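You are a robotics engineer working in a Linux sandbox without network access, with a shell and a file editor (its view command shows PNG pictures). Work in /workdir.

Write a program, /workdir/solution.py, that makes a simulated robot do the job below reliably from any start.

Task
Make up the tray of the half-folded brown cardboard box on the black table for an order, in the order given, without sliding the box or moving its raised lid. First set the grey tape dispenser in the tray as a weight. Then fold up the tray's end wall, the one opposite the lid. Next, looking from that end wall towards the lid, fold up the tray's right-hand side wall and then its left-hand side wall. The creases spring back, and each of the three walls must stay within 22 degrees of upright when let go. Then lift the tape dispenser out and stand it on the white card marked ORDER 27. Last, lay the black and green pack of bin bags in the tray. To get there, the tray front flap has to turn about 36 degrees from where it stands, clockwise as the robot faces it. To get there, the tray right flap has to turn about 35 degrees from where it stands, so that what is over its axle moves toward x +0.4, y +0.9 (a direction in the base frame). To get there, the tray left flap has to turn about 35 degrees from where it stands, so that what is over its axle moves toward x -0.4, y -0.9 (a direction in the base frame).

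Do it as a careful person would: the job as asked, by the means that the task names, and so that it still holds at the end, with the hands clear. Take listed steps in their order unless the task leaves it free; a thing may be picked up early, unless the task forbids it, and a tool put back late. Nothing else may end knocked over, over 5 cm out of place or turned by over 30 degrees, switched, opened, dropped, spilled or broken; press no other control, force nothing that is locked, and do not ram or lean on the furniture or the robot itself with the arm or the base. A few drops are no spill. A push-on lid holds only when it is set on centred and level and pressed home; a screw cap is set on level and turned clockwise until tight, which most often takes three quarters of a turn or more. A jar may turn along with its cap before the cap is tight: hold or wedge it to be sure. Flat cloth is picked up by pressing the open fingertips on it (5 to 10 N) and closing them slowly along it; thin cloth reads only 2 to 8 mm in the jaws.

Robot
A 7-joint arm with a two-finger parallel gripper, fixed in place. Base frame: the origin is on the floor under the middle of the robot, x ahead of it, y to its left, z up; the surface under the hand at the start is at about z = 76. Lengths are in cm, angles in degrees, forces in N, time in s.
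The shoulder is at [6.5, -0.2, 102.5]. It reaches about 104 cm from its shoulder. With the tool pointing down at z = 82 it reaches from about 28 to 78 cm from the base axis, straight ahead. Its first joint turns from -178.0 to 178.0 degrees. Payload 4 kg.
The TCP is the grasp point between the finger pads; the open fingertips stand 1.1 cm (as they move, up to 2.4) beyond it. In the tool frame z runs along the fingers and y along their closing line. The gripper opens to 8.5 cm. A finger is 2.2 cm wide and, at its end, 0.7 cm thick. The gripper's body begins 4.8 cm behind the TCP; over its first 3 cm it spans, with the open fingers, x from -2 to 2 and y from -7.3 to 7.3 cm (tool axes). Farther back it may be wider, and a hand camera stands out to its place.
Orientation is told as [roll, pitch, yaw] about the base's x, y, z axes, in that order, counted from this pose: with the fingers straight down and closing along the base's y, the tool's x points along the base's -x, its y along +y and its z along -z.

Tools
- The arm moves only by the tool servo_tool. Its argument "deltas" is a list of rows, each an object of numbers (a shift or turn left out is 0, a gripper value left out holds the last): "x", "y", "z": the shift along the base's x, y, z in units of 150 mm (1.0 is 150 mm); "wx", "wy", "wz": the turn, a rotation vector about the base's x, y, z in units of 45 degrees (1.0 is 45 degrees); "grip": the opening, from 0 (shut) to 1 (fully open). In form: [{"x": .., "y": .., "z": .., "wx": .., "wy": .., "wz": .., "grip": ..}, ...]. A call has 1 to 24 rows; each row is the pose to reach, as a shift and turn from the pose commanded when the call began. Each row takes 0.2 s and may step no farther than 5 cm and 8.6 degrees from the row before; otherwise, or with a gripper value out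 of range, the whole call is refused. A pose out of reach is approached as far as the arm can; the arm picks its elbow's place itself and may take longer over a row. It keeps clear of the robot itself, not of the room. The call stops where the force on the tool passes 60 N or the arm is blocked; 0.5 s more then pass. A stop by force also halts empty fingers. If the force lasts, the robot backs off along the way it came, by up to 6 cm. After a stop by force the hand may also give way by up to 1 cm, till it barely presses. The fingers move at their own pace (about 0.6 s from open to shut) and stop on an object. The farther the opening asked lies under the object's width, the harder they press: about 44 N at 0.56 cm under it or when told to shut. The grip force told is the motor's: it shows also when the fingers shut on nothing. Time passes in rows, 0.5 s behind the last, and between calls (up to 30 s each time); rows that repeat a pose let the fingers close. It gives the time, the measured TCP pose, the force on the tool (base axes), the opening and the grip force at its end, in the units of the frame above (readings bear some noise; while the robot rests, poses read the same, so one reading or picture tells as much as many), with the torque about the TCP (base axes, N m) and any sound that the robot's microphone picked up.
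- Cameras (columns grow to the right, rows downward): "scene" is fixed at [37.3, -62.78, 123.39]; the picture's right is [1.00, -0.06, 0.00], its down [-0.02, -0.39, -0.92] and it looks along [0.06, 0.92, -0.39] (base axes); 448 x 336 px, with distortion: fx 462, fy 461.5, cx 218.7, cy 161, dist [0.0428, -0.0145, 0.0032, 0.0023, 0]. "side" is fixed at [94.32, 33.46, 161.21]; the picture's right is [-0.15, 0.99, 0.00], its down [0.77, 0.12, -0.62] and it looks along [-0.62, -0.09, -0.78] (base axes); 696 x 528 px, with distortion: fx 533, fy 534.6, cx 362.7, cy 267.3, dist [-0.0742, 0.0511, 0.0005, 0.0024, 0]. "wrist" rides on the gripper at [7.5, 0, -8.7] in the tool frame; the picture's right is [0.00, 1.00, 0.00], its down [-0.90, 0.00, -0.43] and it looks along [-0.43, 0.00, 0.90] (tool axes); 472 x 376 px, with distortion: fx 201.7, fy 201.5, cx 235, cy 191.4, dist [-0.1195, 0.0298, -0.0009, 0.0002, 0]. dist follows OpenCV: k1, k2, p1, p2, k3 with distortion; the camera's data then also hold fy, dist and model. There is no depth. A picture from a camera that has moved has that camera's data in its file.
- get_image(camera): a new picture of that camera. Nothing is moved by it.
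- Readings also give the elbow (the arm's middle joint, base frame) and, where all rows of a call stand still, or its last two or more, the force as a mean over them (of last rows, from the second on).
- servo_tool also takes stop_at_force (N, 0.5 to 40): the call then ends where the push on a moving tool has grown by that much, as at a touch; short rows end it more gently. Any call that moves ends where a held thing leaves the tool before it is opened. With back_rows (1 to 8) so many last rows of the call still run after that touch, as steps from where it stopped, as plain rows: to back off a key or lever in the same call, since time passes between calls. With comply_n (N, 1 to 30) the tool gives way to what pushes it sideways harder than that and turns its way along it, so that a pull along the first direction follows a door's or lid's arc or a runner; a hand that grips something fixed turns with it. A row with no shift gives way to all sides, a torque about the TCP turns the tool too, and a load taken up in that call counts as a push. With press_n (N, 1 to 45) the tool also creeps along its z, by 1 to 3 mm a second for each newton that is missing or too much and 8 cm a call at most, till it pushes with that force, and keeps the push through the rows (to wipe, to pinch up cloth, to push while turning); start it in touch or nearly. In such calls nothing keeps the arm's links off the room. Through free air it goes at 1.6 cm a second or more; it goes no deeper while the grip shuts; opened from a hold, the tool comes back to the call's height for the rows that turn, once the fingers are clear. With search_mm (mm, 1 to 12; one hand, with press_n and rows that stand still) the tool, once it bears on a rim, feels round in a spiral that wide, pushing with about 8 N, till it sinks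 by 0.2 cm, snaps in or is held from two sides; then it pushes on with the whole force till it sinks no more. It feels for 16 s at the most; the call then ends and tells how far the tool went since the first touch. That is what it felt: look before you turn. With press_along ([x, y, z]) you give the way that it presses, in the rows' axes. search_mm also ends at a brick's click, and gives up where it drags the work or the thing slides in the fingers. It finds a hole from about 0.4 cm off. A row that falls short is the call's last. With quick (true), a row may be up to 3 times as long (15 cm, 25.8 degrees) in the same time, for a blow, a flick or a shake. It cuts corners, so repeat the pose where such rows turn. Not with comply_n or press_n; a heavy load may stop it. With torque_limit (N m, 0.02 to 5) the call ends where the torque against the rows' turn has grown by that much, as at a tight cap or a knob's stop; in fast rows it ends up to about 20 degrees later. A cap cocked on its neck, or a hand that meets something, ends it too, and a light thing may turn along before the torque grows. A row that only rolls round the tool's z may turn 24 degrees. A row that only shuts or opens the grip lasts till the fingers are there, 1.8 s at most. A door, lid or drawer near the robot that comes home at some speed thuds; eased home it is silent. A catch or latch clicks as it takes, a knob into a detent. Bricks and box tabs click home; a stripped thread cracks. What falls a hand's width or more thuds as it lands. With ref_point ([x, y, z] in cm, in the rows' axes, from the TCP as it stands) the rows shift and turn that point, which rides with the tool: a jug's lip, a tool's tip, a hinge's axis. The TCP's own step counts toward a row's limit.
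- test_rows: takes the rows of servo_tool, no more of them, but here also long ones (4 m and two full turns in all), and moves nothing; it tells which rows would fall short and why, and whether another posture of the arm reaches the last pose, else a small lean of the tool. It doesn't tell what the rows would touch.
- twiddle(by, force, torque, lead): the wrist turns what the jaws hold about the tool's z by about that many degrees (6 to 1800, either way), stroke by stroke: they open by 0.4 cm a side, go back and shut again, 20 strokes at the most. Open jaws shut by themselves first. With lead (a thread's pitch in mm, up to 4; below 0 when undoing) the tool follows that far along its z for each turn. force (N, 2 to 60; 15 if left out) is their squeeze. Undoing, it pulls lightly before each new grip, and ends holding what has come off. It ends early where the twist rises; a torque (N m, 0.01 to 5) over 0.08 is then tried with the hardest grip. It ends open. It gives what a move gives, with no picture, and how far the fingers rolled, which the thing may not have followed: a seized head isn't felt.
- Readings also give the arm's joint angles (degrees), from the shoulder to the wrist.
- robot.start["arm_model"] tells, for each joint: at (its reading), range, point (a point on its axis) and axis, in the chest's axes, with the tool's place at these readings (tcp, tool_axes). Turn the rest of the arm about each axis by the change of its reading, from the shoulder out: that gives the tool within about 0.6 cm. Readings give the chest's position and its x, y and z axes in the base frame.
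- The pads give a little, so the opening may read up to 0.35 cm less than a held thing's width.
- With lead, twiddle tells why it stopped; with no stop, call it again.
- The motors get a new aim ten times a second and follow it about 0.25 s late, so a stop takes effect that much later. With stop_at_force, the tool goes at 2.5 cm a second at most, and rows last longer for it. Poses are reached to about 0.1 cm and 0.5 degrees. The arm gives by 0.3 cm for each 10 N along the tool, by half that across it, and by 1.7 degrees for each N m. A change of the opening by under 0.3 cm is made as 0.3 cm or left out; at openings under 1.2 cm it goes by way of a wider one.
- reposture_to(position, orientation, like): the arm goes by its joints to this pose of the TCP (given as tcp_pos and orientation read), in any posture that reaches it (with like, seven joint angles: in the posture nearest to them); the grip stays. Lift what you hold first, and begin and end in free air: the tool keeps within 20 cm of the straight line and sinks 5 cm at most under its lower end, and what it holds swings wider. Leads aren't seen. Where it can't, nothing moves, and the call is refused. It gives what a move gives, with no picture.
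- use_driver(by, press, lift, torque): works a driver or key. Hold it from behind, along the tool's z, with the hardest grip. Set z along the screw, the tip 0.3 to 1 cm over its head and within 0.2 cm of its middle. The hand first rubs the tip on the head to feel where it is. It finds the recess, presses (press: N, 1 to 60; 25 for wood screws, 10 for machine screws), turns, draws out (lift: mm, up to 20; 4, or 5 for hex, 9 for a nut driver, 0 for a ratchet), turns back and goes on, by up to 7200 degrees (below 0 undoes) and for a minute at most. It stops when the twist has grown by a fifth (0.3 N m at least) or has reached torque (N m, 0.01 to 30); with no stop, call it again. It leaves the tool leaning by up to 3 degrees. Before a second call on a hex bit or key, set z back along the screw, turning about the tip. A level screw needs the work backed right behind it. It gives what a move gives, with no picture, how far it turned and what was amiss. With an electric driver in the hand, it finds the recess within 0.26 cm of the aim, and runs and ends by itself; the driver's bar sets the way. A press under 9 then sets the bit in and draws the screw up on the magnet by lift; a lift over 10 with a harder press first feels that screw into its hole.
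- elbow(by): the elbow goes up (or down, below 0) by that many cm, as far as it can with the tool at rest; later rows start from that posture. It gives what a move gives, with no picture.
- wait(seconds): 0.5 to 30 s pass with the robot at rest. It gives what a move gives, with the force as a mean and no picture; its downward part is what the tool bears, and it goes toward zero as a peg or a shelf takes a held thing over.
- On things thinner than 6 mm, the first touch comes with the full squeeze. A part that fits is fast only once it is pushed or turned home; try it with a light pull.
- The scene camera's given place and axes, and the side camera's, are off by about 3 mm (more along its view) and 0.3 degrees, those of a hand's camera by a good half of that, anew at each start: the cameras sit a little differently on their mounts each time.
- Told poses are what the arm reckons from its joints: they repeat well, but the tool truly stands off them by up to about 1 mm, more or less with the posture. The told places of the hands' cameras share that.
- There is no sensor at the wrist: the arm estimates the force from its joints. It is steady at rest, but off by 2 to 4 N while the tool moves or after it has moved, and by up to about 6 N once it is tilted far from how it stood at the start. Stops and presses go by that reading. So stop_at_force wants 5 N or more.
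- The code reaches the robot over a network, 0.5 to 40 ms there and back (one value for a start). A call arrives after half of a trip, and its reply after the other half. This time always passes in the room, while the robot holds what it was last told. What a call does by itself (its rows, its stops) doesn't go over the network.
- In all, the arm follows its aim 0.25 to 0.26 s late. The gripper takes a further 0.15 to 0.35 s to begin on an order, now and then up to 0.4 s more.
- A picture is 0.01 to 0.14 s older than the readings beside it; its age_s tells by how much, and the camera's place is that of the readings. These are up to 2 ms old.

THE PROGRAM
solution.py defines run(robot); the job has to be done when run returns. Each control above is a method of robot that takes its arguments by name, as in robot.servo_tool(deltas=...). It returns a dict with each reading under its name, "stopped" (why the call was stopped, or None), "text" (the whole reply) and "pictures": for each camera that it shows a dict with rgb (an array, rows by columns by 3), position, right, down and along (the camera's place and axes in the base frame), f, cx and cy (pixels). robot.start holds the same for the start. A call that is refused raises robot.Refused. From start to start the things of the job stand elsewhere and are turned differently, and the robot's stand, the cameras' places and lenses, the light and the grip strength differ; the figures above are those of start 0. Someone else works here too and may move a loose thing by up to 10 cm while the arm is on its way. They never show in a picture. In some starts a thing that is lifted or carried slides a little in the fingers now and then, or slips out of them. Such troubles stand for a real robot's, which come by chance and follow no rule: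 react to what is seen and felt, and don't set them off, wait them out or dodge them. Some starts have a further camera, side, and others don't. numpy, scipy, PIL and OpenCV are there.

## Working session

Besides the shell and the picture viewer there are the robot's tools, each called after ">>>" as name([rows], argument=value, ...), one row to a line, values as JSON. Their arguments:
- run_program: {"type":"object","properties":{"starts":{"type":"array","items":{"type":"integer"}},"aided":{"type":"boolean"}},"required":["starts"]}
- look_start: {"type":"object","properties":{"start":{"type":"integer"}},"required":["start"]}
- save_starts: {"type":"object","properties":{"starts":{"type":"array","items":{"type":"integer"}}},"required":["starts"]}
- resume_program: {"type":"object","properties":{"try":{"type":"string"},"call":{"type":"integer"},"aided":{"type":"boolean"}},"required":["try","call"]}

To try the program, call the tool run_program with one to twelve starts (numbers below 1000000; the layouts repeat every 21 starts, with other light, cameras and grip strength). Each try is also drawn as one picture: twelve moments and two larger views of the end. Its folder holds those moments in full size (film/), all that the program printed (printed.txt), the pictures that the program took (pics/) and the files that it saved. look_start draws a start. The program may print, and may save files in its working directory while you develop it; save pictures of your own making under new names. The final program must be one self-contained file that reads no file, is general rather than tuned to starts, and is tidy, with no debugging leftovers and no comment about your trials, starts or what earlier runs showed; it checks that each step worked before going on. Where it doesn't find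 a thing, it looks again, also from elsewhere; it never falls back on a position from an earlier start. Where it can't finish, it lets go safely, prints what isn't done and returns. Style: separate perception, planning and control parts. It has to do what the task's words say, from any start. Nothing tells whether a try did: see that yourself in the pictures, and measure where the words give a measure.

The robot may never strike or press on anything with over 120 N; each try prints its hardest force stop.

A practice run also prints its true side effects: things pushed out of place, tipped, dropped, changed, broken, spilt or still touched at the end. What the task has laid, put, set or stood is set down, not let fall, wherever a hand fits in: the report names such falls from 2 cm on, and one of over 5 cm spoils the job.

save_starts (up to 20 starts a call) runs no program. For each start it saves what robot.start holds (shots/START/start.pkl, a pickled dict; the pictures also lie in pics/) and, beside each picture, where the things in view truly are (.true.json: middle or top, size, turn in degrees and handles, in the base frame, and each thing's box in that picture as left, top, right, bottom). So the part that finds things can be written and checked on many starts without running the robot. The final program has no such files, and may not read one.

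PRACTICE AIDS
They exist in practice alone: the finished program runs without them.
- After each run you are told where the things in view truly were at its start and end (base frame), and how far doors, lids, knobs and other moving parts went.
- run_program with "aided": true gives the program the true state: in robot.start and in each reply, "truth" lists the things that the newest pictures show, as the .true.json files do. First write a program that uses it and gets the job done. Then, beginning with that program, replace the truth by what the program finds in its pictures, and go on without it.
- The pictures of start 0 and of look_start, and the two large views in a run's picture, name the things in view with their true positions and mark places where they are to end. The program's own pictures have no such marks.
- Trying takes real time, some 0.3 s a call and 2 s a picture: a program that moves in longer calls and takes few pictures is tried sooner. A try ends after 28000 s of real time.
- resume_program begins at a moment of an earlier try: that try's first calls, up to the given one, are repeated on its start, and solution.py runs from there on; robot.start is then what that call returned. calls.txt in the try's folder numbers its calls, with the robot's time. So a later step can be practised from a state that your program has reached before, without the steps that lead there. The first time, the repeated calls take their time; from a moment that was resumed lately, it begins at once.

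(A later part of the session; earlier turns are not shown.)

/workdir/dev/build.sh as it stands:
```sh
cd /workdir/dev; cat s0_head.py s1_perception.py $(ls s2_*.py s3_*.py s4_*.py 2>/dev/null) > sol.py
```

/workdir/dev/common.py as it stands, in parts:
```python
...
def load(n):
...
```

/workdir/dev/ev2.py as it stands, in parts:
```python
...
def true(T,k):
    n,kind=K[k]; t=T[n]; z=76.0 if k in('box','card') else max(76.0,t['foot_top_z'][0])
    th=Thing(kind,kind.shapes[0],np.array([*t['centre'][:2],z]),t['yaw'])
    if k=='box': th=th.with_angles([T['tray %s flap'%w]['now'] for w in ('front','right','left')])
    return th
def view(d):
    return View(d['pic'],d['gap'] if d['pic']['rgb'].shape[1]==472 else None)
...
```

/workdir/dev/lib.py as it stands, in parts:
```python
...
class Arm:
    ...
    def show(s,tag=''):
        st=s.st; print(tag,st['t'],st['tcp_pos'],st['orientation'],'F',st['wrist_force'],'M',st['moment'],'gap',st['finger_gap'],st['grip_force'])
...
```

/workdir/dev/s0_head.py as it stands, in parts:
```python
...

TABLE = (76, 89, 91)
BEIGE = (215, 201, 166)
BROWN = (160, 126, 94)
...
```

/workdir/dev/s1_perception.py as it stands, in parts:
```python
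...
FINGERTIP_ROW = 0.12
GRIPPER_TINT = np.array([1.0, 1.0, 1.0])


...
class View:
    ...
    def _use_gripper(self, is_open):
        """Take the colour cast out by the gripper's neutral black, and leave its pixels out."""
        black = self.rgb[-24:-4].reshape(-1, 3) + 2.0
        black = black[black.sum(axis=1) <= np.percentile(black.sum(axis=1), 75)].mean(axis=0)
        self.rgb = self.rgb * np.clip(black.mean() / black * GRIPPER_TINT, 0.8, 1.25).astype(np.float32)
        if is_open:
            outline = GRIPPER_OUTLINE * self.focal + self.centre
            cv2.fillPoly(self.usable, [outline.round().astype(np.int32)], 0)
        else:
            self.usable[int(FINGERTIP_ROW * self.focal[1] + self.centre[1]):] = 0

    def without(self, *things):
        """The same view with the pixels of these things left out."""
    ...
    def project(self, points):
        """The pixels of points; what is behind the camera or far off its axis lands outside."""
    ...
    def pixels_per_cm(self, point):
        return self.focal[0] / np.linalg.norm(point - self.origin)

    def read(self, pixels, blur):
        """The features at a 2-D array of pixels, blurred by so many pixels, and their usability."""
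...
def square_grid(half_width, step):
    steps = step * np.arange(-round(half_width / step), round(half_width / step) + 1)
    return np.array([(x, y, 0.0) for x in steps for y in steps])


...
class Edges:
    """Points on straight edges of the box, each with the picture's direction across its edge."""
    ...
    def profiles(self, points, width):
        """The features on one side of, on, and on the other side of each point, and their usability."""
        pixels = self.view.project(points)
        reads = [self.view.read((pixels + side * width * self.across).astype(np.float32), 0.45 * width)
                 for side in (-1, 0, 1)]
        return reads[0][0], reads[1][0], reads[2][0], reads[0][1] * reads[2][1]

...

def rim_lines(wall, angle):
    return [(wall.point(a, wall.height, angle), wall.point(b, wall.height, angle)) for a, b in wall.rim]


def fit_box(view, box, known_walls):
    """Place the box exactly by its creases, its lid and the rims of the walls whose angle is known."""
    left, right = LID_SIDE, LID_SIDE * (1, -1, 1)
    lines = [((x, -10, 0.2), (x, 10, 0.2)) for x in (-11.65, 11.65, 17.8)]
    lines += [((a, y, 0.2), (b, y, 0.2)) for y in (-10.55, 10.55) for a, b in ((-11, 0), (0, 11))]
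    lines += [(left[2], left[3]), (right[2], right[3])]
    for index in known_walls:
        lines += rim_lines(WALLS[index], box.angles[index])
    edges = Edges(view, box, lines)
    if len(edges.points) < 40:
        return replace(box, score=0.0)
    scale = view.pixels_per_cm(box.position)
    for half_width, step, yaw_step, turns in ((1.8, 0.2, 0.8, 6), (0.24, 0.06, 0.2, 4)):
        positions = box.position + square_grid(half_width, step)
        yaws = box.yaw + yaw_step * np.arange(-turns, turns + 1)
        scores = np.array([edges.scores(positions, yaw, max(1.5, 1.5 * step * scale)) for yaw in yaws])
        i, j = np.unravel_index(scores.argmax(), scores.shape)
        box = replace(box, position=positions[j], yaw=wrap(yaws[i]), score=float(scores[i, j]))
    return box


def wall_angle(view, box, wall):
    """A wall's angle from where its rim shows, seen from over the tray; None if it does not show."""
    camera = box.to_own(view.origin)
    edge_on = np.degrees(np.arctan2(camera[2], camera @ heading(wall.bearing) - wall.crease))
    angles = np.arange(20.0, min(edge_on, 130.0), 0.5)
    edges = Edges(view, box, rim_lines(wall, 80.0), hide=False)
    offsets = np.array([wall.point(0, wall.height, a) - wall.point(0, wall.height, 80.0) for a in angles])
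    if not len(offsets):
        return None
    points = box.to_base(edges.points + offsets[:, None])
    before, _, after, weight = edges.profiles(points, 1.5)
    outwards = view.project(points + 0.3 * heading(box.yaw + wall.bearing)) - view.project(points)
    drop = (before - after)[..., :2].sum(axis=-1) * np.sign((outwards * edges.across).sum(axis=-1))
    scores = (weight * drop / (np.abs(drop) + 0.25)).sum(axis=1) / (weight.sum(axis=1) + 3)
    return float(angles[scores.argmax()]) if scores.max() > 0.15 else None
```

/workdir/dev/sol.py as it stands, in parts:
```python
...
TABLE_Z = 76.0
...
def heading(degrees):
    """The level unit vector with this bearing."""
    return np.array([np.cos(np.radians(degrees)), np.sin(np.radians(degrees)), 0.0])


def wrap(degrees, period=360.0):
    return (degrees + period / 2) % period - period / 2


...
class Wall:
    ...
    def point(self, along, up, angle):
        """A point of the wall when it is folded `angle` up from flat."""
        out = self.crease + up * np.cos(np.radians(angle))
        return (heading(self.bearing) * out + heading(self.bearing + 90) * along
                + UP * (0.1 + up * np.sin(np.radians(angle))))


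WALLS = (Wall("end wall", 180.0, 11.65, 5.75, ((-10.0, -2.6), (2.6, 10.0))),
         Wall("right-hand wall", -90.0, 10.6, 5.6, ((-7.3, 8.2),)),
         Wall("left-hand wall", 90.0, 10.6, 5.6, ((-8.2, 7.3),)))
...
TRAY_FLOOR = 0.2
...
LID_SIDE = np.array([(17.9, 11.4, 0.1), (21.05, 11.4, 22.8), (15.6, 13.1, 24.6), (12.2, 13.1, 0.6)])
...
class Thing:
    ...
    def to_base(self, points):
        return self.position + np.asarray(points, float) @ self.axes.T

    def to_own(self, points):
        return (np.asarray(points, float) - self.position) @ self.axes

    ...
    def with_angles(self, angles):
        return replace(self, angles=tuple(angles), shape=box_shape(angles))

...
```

```bash
cd /workdir && cat dev/lib.py dev/e4.py
```

```text
import numpy as np, pickle, cv2
from scipy.spatial.transform import Rotation as Rot
R0=np.diag([-1.,1.,-1.])
def rot_of(rpy): return Rot.from_euler('xyz',rpy,degrees=True).as_matrix()@R0
def rpy_of(R): return Rot.from_matrix(R@R0).as_euler('xyz',degrees=True)
def rv(v): return Rot.from_rotvec(np.radians(v)).as_matrix()
def tool(yaw,lean=0.,side=0.):
    return rv([0,0,yaw])@rv([0,lean,0])@rv([side,0,0])@R0
class Kin:
    def __init__(s,start):
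        m=start['arm_model']; s.at=np.array(m['at']); s.rng=np.array(m['range'])
        c=np.array(start['chest position']); s.pt=np.array(m['point'])+c; s.ax=np.array(m['axis']); s.ax/=np.linalg.norm(s.ax,axis=1)[:,None]
        s.tcp=np.array(m['tcp'])+c; s.R=np.array(m['tool_axes']).T
    def fk(s,q):
        R=np.eye(3); t=np.zeros(3); P=[];A=[]
        for i in range(7):
            P.append(R@s.pt[i]+t); A.append(R@s.ax[i])
            Ri=rv(s.ax[i]*(q[i]-s.at[i])); t=t+R@(s.pt[i]-Ri@s.pt[i]); R=R@Ri
        return R@s.tcp+t,R@s.R,np.array(P),np.array(A)
    def ik(s,p,R,q0=None):
        if q0 is None:
            az=np.degrees(np.arctan2(p[1],p[0]-6)); yaw=np.degrees(np.arctan2(-R[1,0],-R[0,0]))
            q0=[az,30,0,70,0,80,(180+yaw-az+180)%360-180]
        q=np.array(q0,float)
        for it in range(100):
            t,Rt,P,A=s.fk(q)
            e=np.r_[p-t,30*Rot.from_matrix(R@Rt.T).as_rotvec()]
            if np.linalg.norm(e)<0.02: break
            J=np.vstack([np.cross(A,t-P).T,30*A.T])
            dq=J.T@np.linalg.solve(J@J.T+1.0*np.eye(6),e)
            q=np.clip(q+np.clip(np.degrees(dq),-15,15),s.rng[:,0]+2,s.rng[:,1]-2)
        return q,np.linalg.norm(e)
class Arm:
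    def __init__(s,robot):
        s.r=robot; s.st=robot.start; s.kin=None; s.truth={}; s.log=[]
        if 'arm_model' in robot.start: s.kin=Kin(robot.start)
        s.take(robot.start)
    def take(s,st):
        s.st=st
        for t in st.get('truth',[]) or []: s.truth[t['name']]=t
        return st
    @property
    def p(s): return np.array(s.st['tcp_pos'])
    @property
    def R(s): return rot_of(s.st['orientation'])
    def path(s,poses,grip=None,step=4.0,turn=7.5,**kw):
        p0,Ra=s.p,s.R; pts=[]; pa,Rb=p0,Ra
        for p,R in poses:
            p=np.array(p,float); R=Rb if R is None else R
            w=Rot.from_matrix(R@Rb.T).as_rotvec(degrees=True)
            n=max(1,int(np.ceil(max(np.linalg.norm(p-pa)/step,np.linalg.norm(w)/turn))))
            for k in range(1,n+1): pts.append((pa+(p-pa)*k/n,rv(w*k/n)@Rb))
            pa,Rb=p,R
        while pts:
            ch,pts=pts[:20],pts[20:]; rows=[]
            for p,R in ch:
                d=(p-p0)/15; w=Rot.from_matrix(R@Ra.T).as_rotvec(degrees=True)/45
                row=dict(zip(['x','y','z','wx','wy','wz'],map(float,np.r_[d,w])))
                if grip is not None: row['grip']=grip
                rows.append(row)
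            s.take(s.r.servo_tool(deltas=rows,**kw))
            if s.st['stopped']:
                if not getattr(s,'quiet',0): print('STOPPED',s.st['stopped'][:120])
                break
            p0,Ra=ch[-1]
        return s.st
    def move(s,p,R=None,**kw): return s.path([(p,R)],**kw)
    def grip(s,g,n=1): return s.take(s.r.servo_tool(deltas=[{'grip':g}]*n))
    def repost(s,p,R):
        q,e=s.kin.ik(np.array(p,float),R)
        return s.take(s.r.reposture_to(position=[float(x) for x in p],orientation=[float(x) for x in rpy_of(R)],like=[float(x) for x in q]))
    def pic(s,cam='wrist',tag=None):
        st=s.r.get_image(camera=cam)
        for t in st.get('truth',[]) or []: s.truth[t['name']]=t
        if tag: pickle.dump({'pic':st['pictures'][cam],'truth':dict(s.truth),'tcp':s.st['tcp_pos'],'ori':s.st['orientation'],'gap':s.st['finger_gap']},open(tag+'.pkl','wb'))
        return st
    def show(s,tag=''):
        st=s.st; print(tag,st['t'],st['tcp_pos'],st['orientation'],'F',st['wrist_force'],'M',st['moment'],'gap',st['finger_gap'],st['grip_force'])
    def flaps(s):
        print('   ',{k[5:-5]:t['now'] for k,t in sorted(s.truth.items()) if k.startswith('tray') and t['centre'][2]>70},s.truth['half-folded box']['centre'],s.truth['half-folded box']['yaw'],s.truth['half-folded box']['tilt'])
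NAMES=['tape dispenser','half-folded box','order card','roll of bin bags']
class Arm2(Arm):
    seen={}
    held=None
    n=0
    def take(s,st):
        super().take(st)
        for k in NAMES:
            t=s.truth.get(k)
            if t is None: continue
            c=np.array(t['centre']); o=s.seen.get(k)
            if k==s.held:
                rel=s.R.T@(c-s.p)
                if s.rel is not None and (np.linalg.norm(rel-s.rel)>0.3 or abs(t['tilt']-s.tilt)>1): print('  SLIDE',k[:8],'t',st.get('t'),'rel',s.rel.round(1),'->',rel.round(1),'tilt',t['tilt'],'tcp',st['tcp_pos'],'gap',st['finger_gap'],'c',t['centre'],t['yaw'])
                s.rel=rel; s.tilt=t['tilt']
            elif o is not None and np.linalg.norm(c-o[0])>0.5: print('  MOVED',k[:8],'t',st.get('t'),o,'->',c,t['yaw'],t['tilt'],'tcp',s.prev,'->',st['tcp_pos'])
            s.seen[k]=(c,t['yaw'])
        s.prev=st['tcp_pos']
        return st
    def snap(s,tag,cam='wrist'):
        s.n+=1; s.pic(cam); 
        st=s.last; pickle.dump({'pic':st['pictures'][cam],'truth':dict(s.truth),'tcp':s.st['tcp_pos'],'ori':s.st['orientation'],'gap':s.st['finger_gap']},open('%02d_%s.pkl'%(s.n,tag),'wb'))
    def pic(s,cam='wrist',tag=None):
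        s.last=super().pic(cam); s.take(s.st|{'truth':s.last['truth']})
def run(robot):
    a=Arm2(robot); T=a.truth; Z=np.array([0,0,1.])
    def bx(u,v,z):
        t=T['half-folded box']; R=rv([0,0,t['yaw']]); return np.array([t['centre'][0],t['centre'][1],76.])+R@[u,v,z]
    def by(): return T['half-folded box']['yaw']
    def at(k,z): return np.array([T[k]['centre'][0],T[k]['centre'][1],76.+z])
    def ax(k): return (T[k]['yaw']+45)%180-45
    def lean_for(p,yaw):
        for l in (0,5,10,15,20,25,30,35):
            if a.kin.ik(p+[1.5,0.5,1],tool(yaw,l))[1]<0.1: return l
        return 35
    def pick(k,yaw0,z,tag):
        for i in range(4):
            c=at(k,z); yaw=ax(k)+180*round((yaw0-ax(k))/180); l=lean_for(c+[0,0,9],yaw); R=tool(yaw,l)
            a.move(c-R[:,2]*13,R); a.snap(tag+'_hover')
            if np.linalg.norm(c-at(k,z))>0.5: continue
            a.move(c-R[:,2]*6,R,step=2.5); a.snap(tag+'_near')
            if np.linalg.norm(c-at(k,z))>0.5: continue
            a.move(c,step=2)
            if np.linalg.norm(c-at(k,z))>0.5: a.move(c-R[:,2]*13); continue
            a.grip(0); a.rel=None; a.held=k; a.take(a.st)
            a.move(c+3*Z,step=1.5)
            if a.st['finger_gap']>3 and not a.st['stopped']: a.move(c+8.5*Z,step=2)
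            if a.st['finger_gap']>3 and not a.st['stopped']: return l
            a.held=None; a.show('LOST'); a.grip(1); a.move(c-R[:,2]*13); a.snap(tag+'_lost'); print(T[k])
        raise SystemExit
    def carry(poses):
        for p in poses:
            a.path([p])
            if a.st['stopped'] or a.st['finger_gap']<3:
                a.show('LOST'); a.take(robot.wait(seconds=1)); a.snap('lost'); a.snap('lost','scene'); raise SystemExit
    def put(p,tag):
        a.snap(tag+'_held'); carry([(p+2*Z,None)])
        import io,contextlib
        a.quiet=True; a.move(p-0.8*Z,step=.5,stop_at_force=5); a.quiet=False
        a.held=None; a.grip(1); a.move(a.p-a.R[:,2]*13); a.snap(tag+'_put')
    try:
        a.move([a.p[0],a.p[1],113])
        a.repost(bx(-6,0,38),tool(by())); a.snap('survey'); a.snap('survey','scene')
        D='tape dispenser'; G='roll of bin bags'; C='order card'
        p=at(D,32)+[-5,-5,0]; l=lean_for(p,-135)
        a.path([(bx(5,-14,36),tool(-80,l/2)),(p,tool(-135,l))]); a.snap('disfar')
        l=pick(D,-135,3.0,'dis')
        carry([(bx(27,-25,11.5),None),(bx(10,-27,11.5),tool(-100,l)),(bx(0,-15,11.5),tool(by(),l)),(bx(0,0,11.5),None)])
        put(bx(0,0,3.2),'dis')
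        a.move(bx(-2,0,20),tool(by())); a.snap('tray0')
        h=3.6
        a.move(bx(-17.5,0,14),grip=0); a.move(bx(-17.5,0,h+2.4))
        a.move(bx(-11.65-h/np.tan(np.radians(103))-1.2,0,h+2.4),step=1); a.move(bx(-16,0,h+2.4),step=2); a.move(bx(-16,0,14))
        a.move(bx(-2,0,20),grip=1); a.snap('tray1')
        for s in (-1,1):
            a.move(bx(-2,16.5*s,14),grip=0); a.move(bx(-2,16.5*s,h+2.4))
            a.move(bx(-2,s*(10.6+h/np.tan(np.radians(104))+0.8),h+2.4),step=1); a.move(bx(-2,15*s,h+2.4),step=2); a.move(bx(-2,15*s,14))
            a.move(bx(-2,0,20),grip=1); a.snap('tray%d'%(2+(s>0)))
        a.flaps()
        a.move(at(C,22),tool(by())); a.snap('card'); a.move(bx(-2,0,20))
        l=pick(D,by(),3.2,'dis2')
        carry([(at(C,11.7),tool(ax(C)-180*(ax(C)>20),l))])
        put(at(C,3.2),'dis2')
        p=at(G,25)+[0,-5,0]; a.move(p,tool(-135,lean_for(p,-135))); a.snap('bagfar')
        l=pick(G,-135,3.0,'bag')
        carry([(bx(-1,0,11.5),tool(by(),l))])
        put(bx(-1,0,3.2),'bag')
        a.move(bx(-2,0,20),tool(by())); a.snap('end'); a.snap('end','scene')
    except SystemExit: pass
```

```bash
cd /workdir/dev && cat ev2.py ev3.py common.py geo.py sheet.py; ls ../runs; ls ../runs/006_start1
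```

```text
import sys,time,glob,pickle
from sol import *
K={'box':('half-folded box',BOX),'card':('order card',CARD),'dis':('tape dispenser',DISPENSER),'bag':('roll of bin bags',PACK)}
def true(T,k):
    n,kind=K[k]; t=T[n]; z=76.0 if k in('box','card') else max(76.0,t['foot_top_z'][0])
    th=Thing(kind,kind.shapes[0],np.array([*t['centre'][:2],z]),t['yaw'])
    if k=='box': th=th.with_angles([T['tray %s flap'%w]['now'] for w in ('front','right','left')])
    return th
def view(d):
    return View(d['pic'],d['gap'] if d['pic']['rgb'].shape[1]==472 else None)
def ok(p):
    r=np.hypot(p[:,0]-6,p[:,1]); return (r>25)&(r<92)&(p[:,0]>0)
def err(f,t):
    e=t.to_own(f.position); return f'{f.score:.2f} {e[0]:4.1f} {e[1]:4.1f} {wrap(f.yaw-t.yaw,f.kind.period):3.0f}'
if __name__=='__main__':
  cases=[('01_survey','box',40),('01_survey','card',40),('01_survey','bag',40),('01_survey','dis',40),('*_disfar','dis',40),('*_dis_hover','dis',12),('*_dis_near','dis',12),('*_dis2_hover','dis',8),('*_dis2_near','dis',8),('*_tray0','box',12),('*_tray3','box',12),('*_card','card',12),('*_dis2_put','card',12),('*_dis2_put','dis',12),('*_bagfar','bag',40),('*_bag_hover','bag',12),('*_bag_near','bag',12),('*_bag_put','bag',8)]
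  for tag,k,rad in cases[int(sys.argv[1])::2]:
    out=f'{tag[2:]:11s}{k:5s}'
    for n in [1,4,5,13,17]:
        f=sorted(glob.glob(f'../runs/006_start{n}/{tag}.pkl'))[-1]; d=pickle.load(open(f,'rb')); T=d['truth']; t=true(T,k); v=view(d); box=true(T,'box')
        inside=np.abs(box.to_own(t.position)[:2]).max()<8 and k!='box'
        if k=='box': v=v.without(true(T,'dis'))
        elif not inside: v=v.without(box,true(T,'dis') if k=='card' else None)
        mid=(t.position if rad<30 else box.position)+[2.3,-1.7,0]; mid[2]=t.position[2]
        r=search(v,t.kind,mid,rad if rad<30 else 56,BEIGE if inside else TABLE,ok,(t.shape,) if k=='box' else None)
        out+=' | '+(err(r,t) if r else 'none')
    print(out,flush=True)
from ev2 import *
rng=np.random.default_rng(0)
for tag in ['01_survey','*_tray0','*_tray1','*_tray2','*_tray3','*_end','*_dis2_hover','*_dis_held','*_bag_held']:
    out=f'{tag[2:]:10s}'
    for n in [1,4,5,13,17]:
        d=pickle.load(open(sorted(glob.glob(f'../runs/006_start{n}/{tag}.pkl'))[0],'rb')); T=d['truth']; t=true(T,'box'); v=view(d).without(true(T,'dis'),true(T,'bag'))
        g=replace(t,position=t.position+[*rng.uniform(-1,1,2),0],yaw=t.yaw+rng.uniform(-3,3))
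        b=fit_box(v,g,[i for i in range(3) if t.angles[i]<60]); A=[wall_angle(v,b,w) for w in WALLS]
        e=t.to_own(b.position); out+=f' |{b.score:.2f} {e[0]:4.1f} {e[1]:4.1f} {b.yaw-t.yaw:4.1f} '+' '.join('  -' if a is None else f'{a-c:3.0f}' for a,c in zip(A,t.angles))
    print(out)
from common import load
R=[]
for n in range(40):
    s,T=load(n); v=View(s['pictures']['wrist'],8.5); raw=s['pictures']['wrist']['rgb'].astype(float)
    bx=Thing(BOX,BOX.shapes[0],np.array([*T['half-folded box']['centre'][:2],76.]),-25)
    P=bx.to_base([(u,w,0) for u in range(-9,10,3) for w in range(-8,9,4)]+[(u,w,0) for u in range(-9,10,3) for w in (19,21,23)]); px=v.project(P[None]); f,w=v.read(px,2); f2=View(s['pictures']['wrist']).read(px,2)[0]
    if w[0,:35].sum()>8 and w[0,35:].sum()>5: R.append([np.median(x[0][sl][w[0][sl]>0],0) for x in (f2,f) for sl in (slice(0,35),slice(35,None))])
R=np.array(R); print(len(R)); print(R.mean(0).round(3)); print(R.std(0).round(3)); print(colour_features([BEIGE,TABLE]).round(3))
import pickle, json, glob, os, numpy as np, cv2
def load(n):
    s=pickle.load(open(f'/workdir/shots/{n}/start.pkl','rb'))
    T={}
    for f in sorted(glob.glob(f'/workdir/shots/{n}/pics/*.true.json')):
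        for t in json.load(open(f))['things']:
            key=t['name']
            if key in T and T[key]['centre']!=t['centre']:
                key=key+str(t['centre'])
            T.setdefault(key,t)
    return s,T
import numpy as np,cv2,pickle
def project(pic,P):
    d=np.asarray(P,float)-pic['position']; z=d@pic['along']; x=d@pic['right']/z; y=d@pic['down']/z
    k1,k2,p1,p2,k3=pic['dist']; r=x*x+y*y; s=1+r*(k1+r*(k2+r*k3))
    return np.stack([pic['f']*(x*s+2*p1*x*y+p2*(r+2*x*x))+pic['cx'],pic['fy']*(y*s+p1*(r+2*y*y)+2*p2*x*y)+pic['cy']],-1)
def frame(t,yaw=None):
    a=np.radians(t['yaw'] if yaw is None else yaw); return np.array([t['centre'][0],t['centre'][1],76.]),np.array([[np.cos(a),-np.sin(a),0],[np.sin(a),np.cos(a),0],[0,0,1]])
def rect(pic,O,R,o,e1,e2,r1,r2,px=30):
    a=np.arange(r1[0],r1[1],1/px); b=np.arange(r2[1],r2[0],-1/px); A,B=np.meshgrid(a,b)
    P=O+(np.array(o)+A[...,None]*np.array(e1)+B[...,None]*np.array(e2))@R.T
    uv=project(pic,P).astype(np.float32); im=cv2.remap(pic['rgb'][...,::-1],uv[...,0],uv[...,1],cv2.INTER_CUBIC)
    im=(255*(im/255.)**0.75).astype(np.uint8)
    for k in range(int(np.ceil(r1[0])),int(r1[1])+1):
        for j in range(int(np.ceil(r2[0])),int(r2[1])+1):
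            cv2.circle(im,(int((k-r1[0])*px),int((r2[1]-j)*px)),2 if k%5==0 and j%5==0 else 0,(0,0,255),-1)
            if k%5==0 and j%5==0: cv2.putText(im,f'{k},{j}',(int((k-r1[0])*px)+2,int((r2[1]-j)*px)-2),0,.35,(255,0,255),1)
    return im
def L(f): return pickle.load(open('/workdir/runs/'+f+'.pkl','rb'))
def tile(ims,W=1500):
    rows=[];cur=[];w=0
    for i in ims:
        if w+i.shape[1]>W and cur: rows.append(cur);cur=[];w=0
        cur.append(i);w+=i.shape[1]
    rows.append(cur); out=[]
    for r in rows:
        h=max(i.shape[0] for i in r); x=np.hstack([np.pad(i,((0,h-i.shape[0]),(0,0),(0,0))) for i in r]); out.append(np.pad(x,((0,4),(0,max(0,W-x.shape[1])),(0,0)))[:,:W])
    return np.vstack(out)
import sys,pickle,cv2,numpy as np
def sheet(ims,out,cols=3,scale=1.3):
    h,w=ims[0].shape[:2]; ims=[cv2.resize(i,(int(w*scale),int(h*scale)),interpolation=cv2.INTER_CUBIC) for i in ims]
    while len(ims)%cols: ims.append(np.zeros_like(ims[0]))
    cv2.imwrite(out,np.vstack([np.hstack(ims[i:i+cols]) for i in range(0,len(ims),cols)]))
if __name__=='__main__':
    run=sys.argv[1]; ims=[]
    for t in sys.argv[2:]:
        if t.endswith('.png'): im=cv2.imread(f'{run}/{t}')
        else: im=pickle.load(open(f'{run}/{t}.pkl','rb'))['pic']['rgb'][...,::-1].copy()
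        cv2.putText(im,t[-16:],(5,15),0,0.5,(0,255,255),1); ims.append(im)
    sheet(ims,'/workdir/view/a.png',3,500/ims[0].shape[1])
003_start0
004_start0
005_start0
006_start1
006_start13
006_start17
006_start4
006_start5
006_start7
01_survey.pkl
02_survey.pkl
03_disfar.pkl
04_dis_hover.pkl
05_dis_near.pkl
06_dis_lost.pkl
07_dis_hover.pkl
08_dis_near.pkl
09_dis_held.pkl
10_dis_put.pkl
11_tray0.pkl
12_tray1.pkl
13_tray2.pkl
14_tray3.pkl
15_card.pkl
16_dis2_hover.pkl
17_dis2_near.pkl
18_dis2_held.pkl
19_dis2_put.pkl
20_bagfar.pkl
21_bag_hover.pkl
22_bag_near.pkl
23_bag_held.pkl
24_bag_put.pkl
25_end.pkl
26_end.pkl
calls.txt
film
film.png
pics
printed.txt
solution.py
```

```bash
cd /workdir/dev && cat > ov.py <<'E'
from ev2 import *
def draw(d,boxes,S=2,crop=None):
    v=view(d); im=cv2.resize(np.clip(v.rgb,0,255).astype(np.uint8)[...,::-1],None,fx=S,fy=S,interpolation=cv2.INTER_CUBIC)
    for b,col in boxes:
        L=[]
        for w,a in zip(WALLS,b.angles): L+=rim_lines(w,a)
        L+=[((x, -10, 0.2), (x, 10, 0.2)) for x in (-11.65, 11.65, 17.8)]+[((-11, y, 0.2), (11, y, 0.2)) for y in (-10.55, 10.55)]
        for a,c in L:
            P=b.to_base(np.linspace(a,c,8)); px=(v.project(P)+.5)*S-.5
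            for p in px: cv2.circle(im,(int(round(p[0])),int(round(p[1]))),1,col,-1)
    return im[:int(im.shape[0]*.85)]
if __name__=='__main__':
    ims=[]
    for s in sys.argv[1:]:
        n,tag=s.split(':'); d=pickle.load(open(sorted(glob.glob(f'../runs/{n}/*{tag}.pkl'))[0],'rb')); t=true(d['truth'],'box'); print(s,t.angles)
        ims.append(draw(d,[(t,(0,0,255))]))
    cv2.imwrite('../view/a.png',np.vstack([np.hstack(ims[i:i+2]) for i in range(0,len(ims),2)]))
E
./build.sh; OMP_NUM_THREADS=1 python ov.py 006_start1:tray0 006_start1:tray3 006_start13:tray0 006_start13:tray3
```

```text
006_start1:tray0 (53.6, 54.8, 54.8)
006_start1:tray3 (80.8, 89.8, 90.5)
006_start13:tray0 (53.9, 55.0, 55.0)
006_start13:tray3 (81.3, 91.4, 90.0)bash: ./build.sh: Permission denied
```

View /workdir/view/a.png

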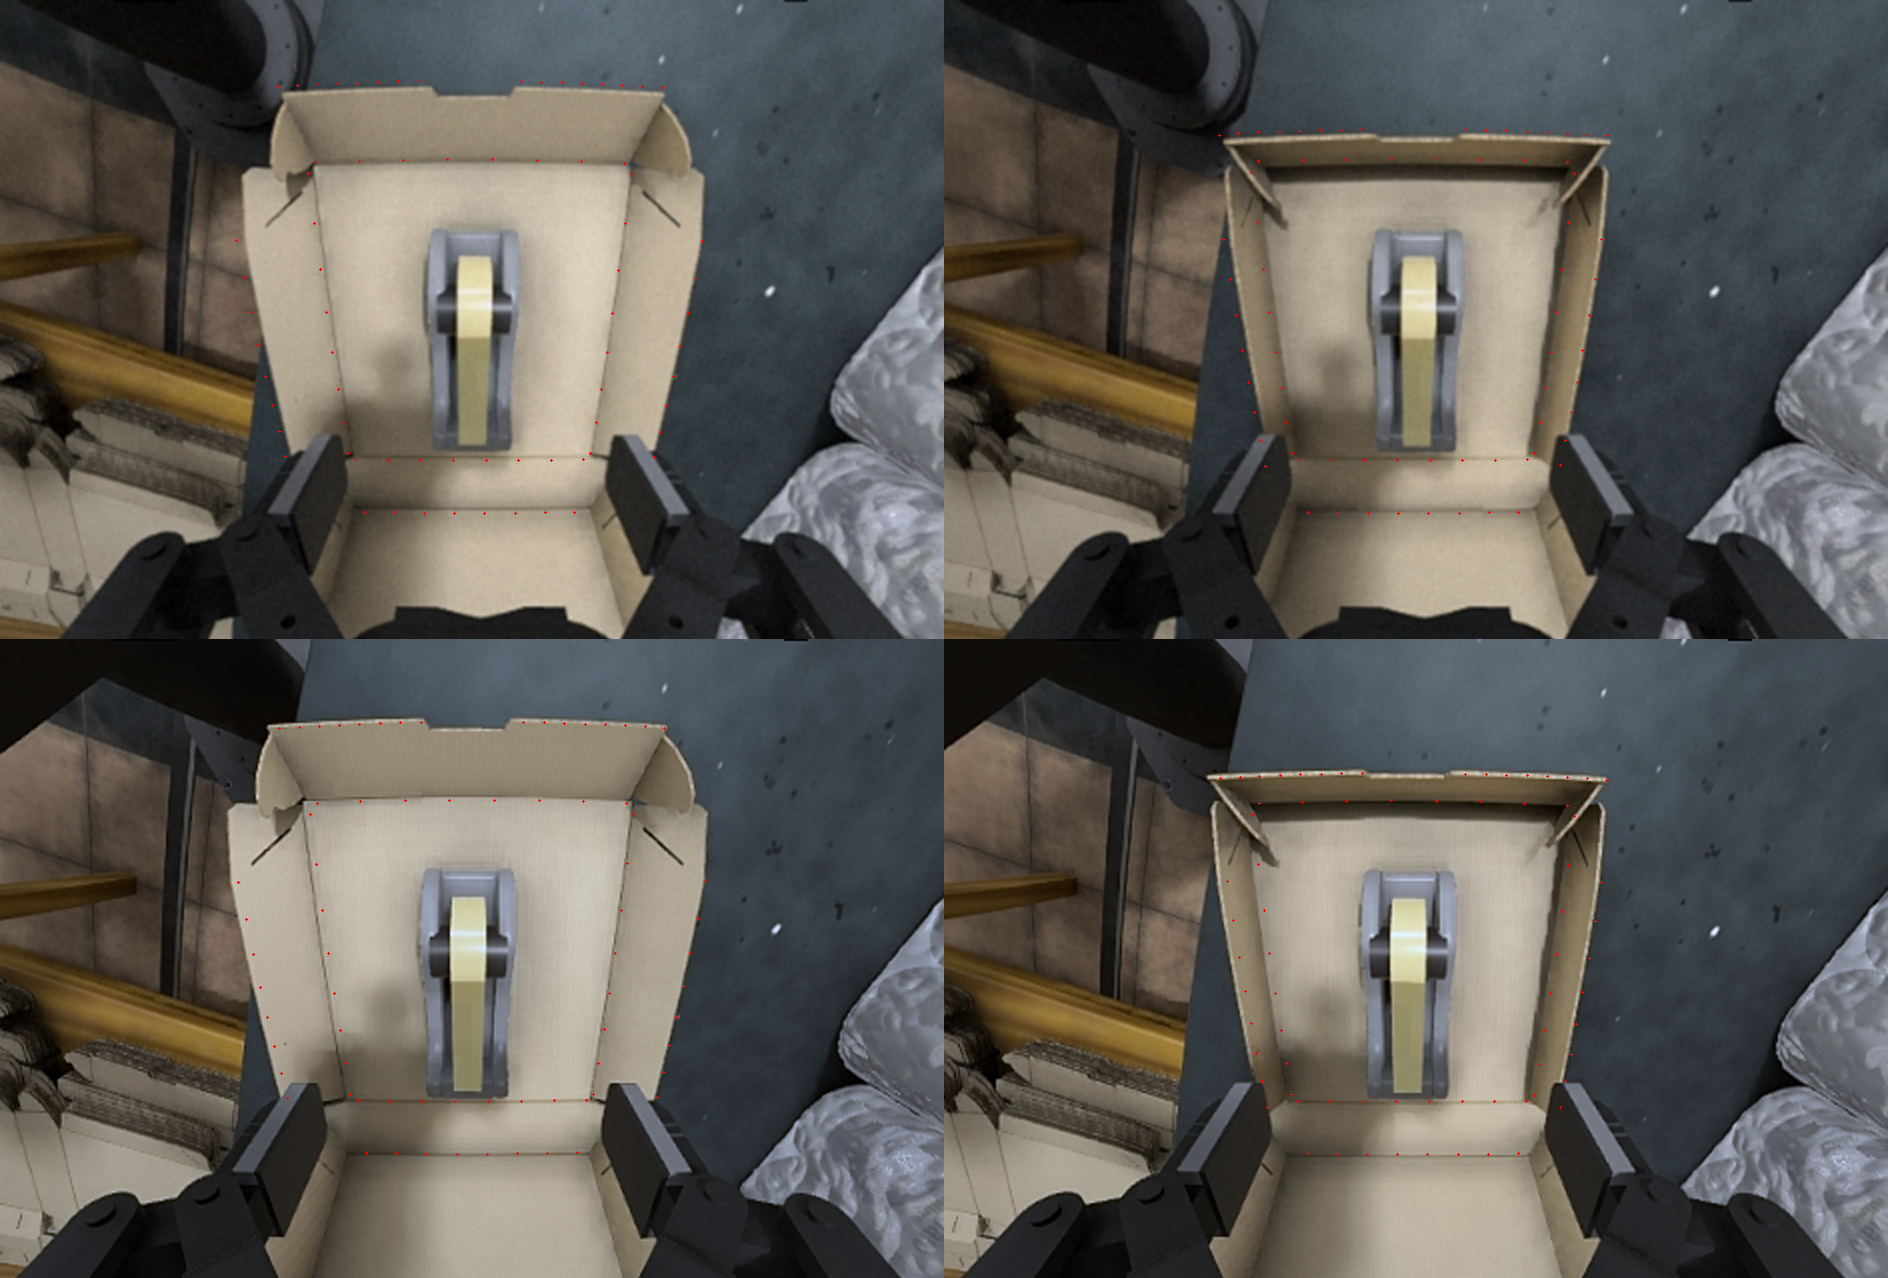

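```bash
cd /workdir/dev && chmod +x build.sh && python - <<'E'
s=open('s1_perception.py').read()
i=s.index('def rim_lines'); 
s=s[:i]+'''def rim_lines(wall, angle):
    return [(wall.point(a, wall.height, angle), wall.point(b, wall.height, angle)) for a, b in wall.rim]


def box_edges(view, box, unknown=None):
    """The edges that tell the box's place: all but those of the wall whose angle is unknown.

    The crease of a folded wall is left out too, as it lies in that wall's shadow.
    """
    left, right = LID_SIDE, LID_SIDE * (1, -1, 1)
    lines = [((x, y, TRAY_FLOOR), (x, 0, TRAY_FLOOR)) for x in (11.65, 17.8) for y in (-10, 10)]
    lines += [(left[2], left[3]), (right[2], right[3])]
    for wall, angle in zip(WALLS, box.angles):
        if wall is not unknown:
            lines += rim_lines(wall, angle)
            if angle < 65:
                lines += [(wall.point(end, 0.1, 90), wall.point(0, 0.1, 90)) for end in (-10, 10)]
    return Edges(view, box, lines)


def fit_box(view, box, unknown=None):
    """Place the box exactly by its edges; its height takes up the camera's error along its view."""
    edges = box_edges(view, box, unknown)
    if len(edges.points) < 40:
        return replace(box, score=0.0)
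    scale = view.pixels_per_cm(box.position)
    heights = TABLE_Z + np.arange(-0.75, 0.8, 0.15)
    for half_width, step, yaw_step, turns in ((1.8, 0.2, 0.8, 6), (0.4, 0.1, 0.3, 2), (0.15, 0.05, 0.15, 2)):
        positions = box.position + square_grid(half_width, step)
        if step < 0.2:
            positions = np.array([(x, y, z) for x, y, _ in positions for z in heights])
        yaws = box.yaw + yaw_step * np.arange(-turns, turns + 1)
        scores = np.array([edges.scores(positions, yaw, max(1.5, 1.5 * step * scale)) for yaw in yaws])
        i, j = np.unravel_index(scores.argmax(), scores.shape)
        box = replace(box, position=positions[j], yaw=wrap(yaws[i]), score=float(scores[i, j]))
    return box


def wall_angle(view, box, wall):
    """A wall's angle from where its rim shows, seen from over the tray; None if it does not show."""
    camera = box.to_own(view.origin)
    edge_on = np.degrees(np.arctan2(camera[2], camera @ heading(wall.bearing) - wall.crease))
    angles = np.arange(45.0, min(edge_on, 130.0), 0.5)
    if not len(angles):
        return None
    edges = Edges(view, box, rim_lines(wall, 80.0), hide=False)
    offsets = np.array([wall.point(0, wall.height, a) - wall.point(0, wall.height, 80.0) for a in angles])
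    points = box.to_base(edges.points + offsets[:, None])
    before, _, after, weight = edges.profiles(points, 1.5)
    outwards = view.project(points + 0.3 * heading(box.yaw + wall.bearing)) - view.project(points)
    drop = (before - after)[..., :2].sum(axis=-1) * np.sign((outwards * edges.across).sum(axis=-1))
    scores = (weight * drop / (np.abs(drop) + 0.25)).sum(axis=1) / (weight.sum(axis=1) + 3)
    return float(angles[scores.argmax()]) if scores.max() > 0.15 else None
'''
open('s1_perception.py','w').write(s)
E
cat > ev3.py <<'E'
from ev2 import *
rng=np.random.default_rng(0)
B={}
for tag,unk in [('01_survey',None),('*_tray0',None),('*_tray1',0),('*_tray2',1),('*_tray3',2),('*_end',None),('*_dis2_hover',None),('*_bag_held',None)]:
    out=f'{tag[2:]:10s}'; o2=' '*10
    for n in [1,4,5,13,17]:
        d=pickle.load(open(sorted(glob.glob(f'../runs/006_start{n}/{tag}.pkl'))[0],'rb')); T=d['truth']; t=true(T,'box'); v=view(d).without(true(T,'dis'),true(T,'bag'))
        g=replace(t,position=t.position+[*rng.uniform(-1,1,2),0],yaw=t.yaw+rng.uniform(-3,3))
        t0=time.time(); b=fit_box(v,g,None if unk is None else WALLS[unk]); dt=time.time()-t0
        if 'tray0' in tag: B[n]=b
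        f=lambda b:' '.join('  -' if a is None else f'{a-c:3.0f}' for a,c in zip([wall_angle(v,b,w) for w in WALLS],t.angles))
        e=t.to_own(b.position); out+=f' |{b.score:.2f} {e[0]:4.1f} {e[1]:4.1f} {e[2]:4.1f} {b.yaw-t.yaw:4.1f} '+f(b)
        if n in B: o2+=' |%.2f'%box_edges(v,B[n].with_angles(t.angles),None if unk is None else WALLS[unk]).scores(B[n].position[None],B[n].yaw,1.5)[0]+' '*21+f(B[n])
    print(out,round(dt,2)); print(o2)
E
./build.sh; OMP_NUM_THREADS=1 python ev3.py
```

```text
_survey    |0.51  0.0  0.2 -0.3 -0.0  -1  -1  -4 |0.50  0.1  0.0  0.8  0.2  -2  -1  -4 |0.48  0.0 -0.3  0.6  0.1  -2  -2  -2 |0.54 -0.3 -0.4  0.3  0.1  -1  -2  -5 |0.49 -0.2 -0.2  0.2  0.1   0  -2  -8 0.35
          
tray0      |0.55 -0.0  0.2 -0.5  0.2   2  -1  -1 |0.55  0.1  0.1  0.6  0.4   1  -0  -2 |0.53  0.0 -0.3  0.3  0.2   1  -2  -3 |0.62 -0.2 -0.3  0.3 -0.2   1  -4  -4 |0.54  0.0 -0.0  0.3  0.6   0  -3  -2 0.41
           |0.55                       2  -1  -1 |0.55                       1  -0  -2 |0.53                       1  -2  -3 |0.62                       1  -4  -4 |0.54                       0  -3  -2
tray1      |0.50 -0.1  0.3 -0.3  0.2   2   0   1 |0.48  0.1  0.1  0.6 -0.2  -1  -1  -1 |0.48 -0.1 -0.2  0.5 -0.1   2  -2   0 |0.58 -0.3 -0.3  0.5 -0.1   2  -2   0 |0.51 -0.2  0.0  0.5  0.6   1  -1   0 0.28
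           |0.47                       1   0  -2 |0.49                      -1  -1  -2 |0.46                       0  -4  -3 |0.58                       0  -4  -2 |0.48                      -1  -2  -2
tray2      |0.53  0.1  0.3 -0.6 -0.1  -0  -3  -1 |0.55 -0.1  0.1  0.8  0.4   1  -1   1 |0.53  0.1 -0.2  0.2 -0.2  -0  -4  -2 |0.59 -0.2 -0.3  0.3 -0.3  -0  -2  -1 |0.53 -0.1  0.0  0.3  0.5  -0  -2  -1 0.25
           |0.50                       2  -1  -1 |0.53                      -1  -1  -2 |0.52                       1  -2  -1 |0.57                      -0  -1  -4 |0.50                      -1  -1  -3
tray3      |0.54  0.1  0.1 -0.5 -0.2   0  -0  -3 |0.54  0.0 -0.0  0.6  0.9  -1   0  -3 |0.51  0.1 -0.5  0.2 -0.0  -0  -0  -4 |0.58 -0.2 -0.5  0.5 -0.0   1   1  -2 |0.55 -0.0 -0.2  0.3  0.5  -0   1  -4 0.22
           |0.49                       1  -2  -2 |0.56                      -1  -2  -1 |0.50                       1  -2  -1 |0.52                       0  -2  -1 |0.54                      -1  -2  -2
end        |0.55  0.1  0.2 -0.5 -0.2   1  -1  -1 |0.57 -0.1  0.0  0.8  0.1   1  -0  -1 |0.51 -0.1 -0.4  0.5 -0.2   1  -1  -1 |0.60 -0.3 -0.3  0.5 -0.3   1  -1  -1 |0.56 -0.0  0.0  0.3  0.3  -0  -1  -2 0.23
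           |0.49                       2  -2  -1 |0.55                      -1  -1  -1 |0.50                       0  -2  -1 |0.59                      -0  -1  -2 |0.53                      -1  -1  -2
dis2_hover |0.57  0.1  0.2 -0.5 -0.3   0  -1  -2 |0.59  0.0  0.1  0.6  0.2   0  -1  -1 |0.54  0.1 -0.3  0.3 -0.3   0  -1  -1 |0.61 -0.2 -0.3  0.3 -0.4   0  -1  -1 |0.56 -0.0 -0.0  0.3  0.3   0  -1  -2 0.23
           |0.46                       2  -1  -2 |0.58                      -0  -0  -1 |0.49                       1  -1  -1 |0.60                       1  -1  -2 |0.55                      -1  -1  -2
bag_held   |0.60  0.2  0.2 -0.3  0.0  -0  -0   1 |0.59  0.1  0.0  0.6  0.4  -0  -0  -0 |0.57  0.2 -0.3  0.5  0.1   0   0   1 |0.59 -0.1 -0.3  0.5 -0.2  -0   0   0 |0.59  0.1  0.0  0.5  0.1   0   0   1 0.26
           |0.42                       2  -1  -0 |0.57                       1  -1   0 |0.46                       2  -1  -0 |0.55                       1  -1  -1 |0.57                       0  -0  -1
```

```bash
cd /workdir/dev && python - <<'E'
s=open('s1_perception.py').read()
s=s.replace("GRIPPER_TINT = np.array([1.0, 1.0, 1.0])\n","").replace(" * GRIPPER_TINT","")
open('s1_perception.py','w').write(s)
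s=open('s0_head.py').read()
s=s.replace("TABLE = (76, 89, 91)","TABLE = (74, 83, 84)").replace("BEIGE = (215, 201, 166)","BEIGE = (213, 201, 169)")
open('s0_head.py','w').write(s)
E
./build.sh; export OMP_NUM_THREADS=1; (python ev2.py 0 > /tmp/a.txt &  python ev2.py 1 > /tmp/b.txt; wait); cat /tmp/a.txt /tmp/b.txt
```

```text
_survey    box   | 0.67 -0.2  1.0  -1 | 0.66 -0.2  1.0  -1 | 0.66  0.1  0.8  -1 | 0.64 -0.4  0.6  -1 | 0.68 -0.4  0.6  -1
_survey    bag   | 0.34 -25.8 -16.3 -155 | 0.37 -33.6 -18.8  15 | 0.38 -33.7 -18.8  18 | 0.40 -33.3 -17.6   6 | 0.35 -33.7 -20.1  17
disfar     dis   | 0.80  0.3 -0.3  -0 | 0.79  0.0 -0.0   0 | 0.81  0.1  0.2  -1 | 0.76  0.1  0.2   0 | 0.78  0.1  0.1   0
dis_near   dis   | 0.61 -0.3 -0.3 -180 | 0.77  0.1 -0.1   0 | 0.65 -0.0  0.1   0 | 0.65  0.1  0.2  -1 | 0.73  0.4 -0.1   0
dis2_near  dis   | 0.61 -0.0 -0.1  -1 | 0.65 -0.1 -0.0  -0 | 0.68 -0.2  0.4  -0 | 0.57 -0.0  0.3  -0 | 0.50 -3.5 -0.1 180
tray3      box   | 0.65  0.0  1.1   2 | 0.66 -0.2  1.0   2 | 0.66  0.0  0.5   1 | 0.63 -0.3  0.3   2 | 0.65 -0.2  1.0   3
dis2_put   card  | 0.30 13.2  5.2   4 | 0.29 12.8  5.7   6 | 0.29 13.9  5.9   0 | 0.52 -16.5  6.4 -48 | 0.29 -7.1 -6.4  78
bagfar     bag   | 0.77  0.2 -0.5   0 | 0.78  0.2 -0.1   0 | 0.76  0.2  0.0   0 | 0.74  0.2  0.1   0 | 0.76  0.2 -0.1   0
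bag_near   bag   | 0.72  0.1 -0.4   1 | 0.78  0.3 -0.1   0 | 0.80  0.3  0.0   0 | 0.67 -0.5  0.1  -0 | 0.76  0.0 -0.2   1
_survey    card  | 0.88  0.2 -0.4   0 | 0.84 -0.0 -0.1   0 | 0.91 -0.2 -0.3  -0 | 0.76 -0.3  0.0  -1 | 0.90 -0.2 -0.1   0
_survey    dis   | 0.58 -16.5 55.9 134 | 0.58 -17.4 53.1  -1 | 0.58 -17.5 53.2   2 | 0.47 -17.7 55.6  -9 | 0.56 -17.2 52.7 -158
dis_hover  dis   | 0.69 -0.2 -0.2 179 | 0.74  0.3 -0.0   0 | 0.73 -0.5  0.2 -180 | 0.71 -0.6  0.3 -180 | 0.74  0.4 -0.0   0
dis2_hover dis   | 0.69  0.0 -0.1  -1 | 0.70  0.0 -0.1  -0 | 0.73 -0.0  0.3  -0 | 0.68  0.2  0.3  -1 | 0.70  0.1 -0.0  -0
tray0      box   | 0.61  0.2  0.8   1 | 0.62 -0.2  1.0   3 | 0.62 -0.1  0.7   1 | 0.56 -0.3  0.4   1 | 0.59 -0.1  0.8   1
card       card  | 0.85  0.2  0.2  -0 | 0.84 -0.0 -0.1   0 | 0.88 -0.2 -0.1   0 | 0.70 -0.3 -0.0   0 | 0.85 -0.1  0.0   0
dis2_put   dis   | 0.74 -0.6 -0.2 -179 | 0.69  0.1 -0.1  -1 | 0.73  0.2  0.2  -1 | 0.66  0.2  0.2  -1 | 0.68  0.3 -0.0   0
bag_hover  bag   | 0.78  0.1 -0.4   0 | 0.80  0.2 -0.1   1 | 0.83  0.6  0.1   1 | 0.72  0.0  0.2  -0 | 0.77  0.0 -0.2   0
bag_put    bag   | 0.73  0.3 -0.4   0 | 0.74 -0.9 -0.3   1 | 0.74 -0.1  0.1   0 | 0.68  0.3  0.1   0 | 0.72  0.2 -0.2   1
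```

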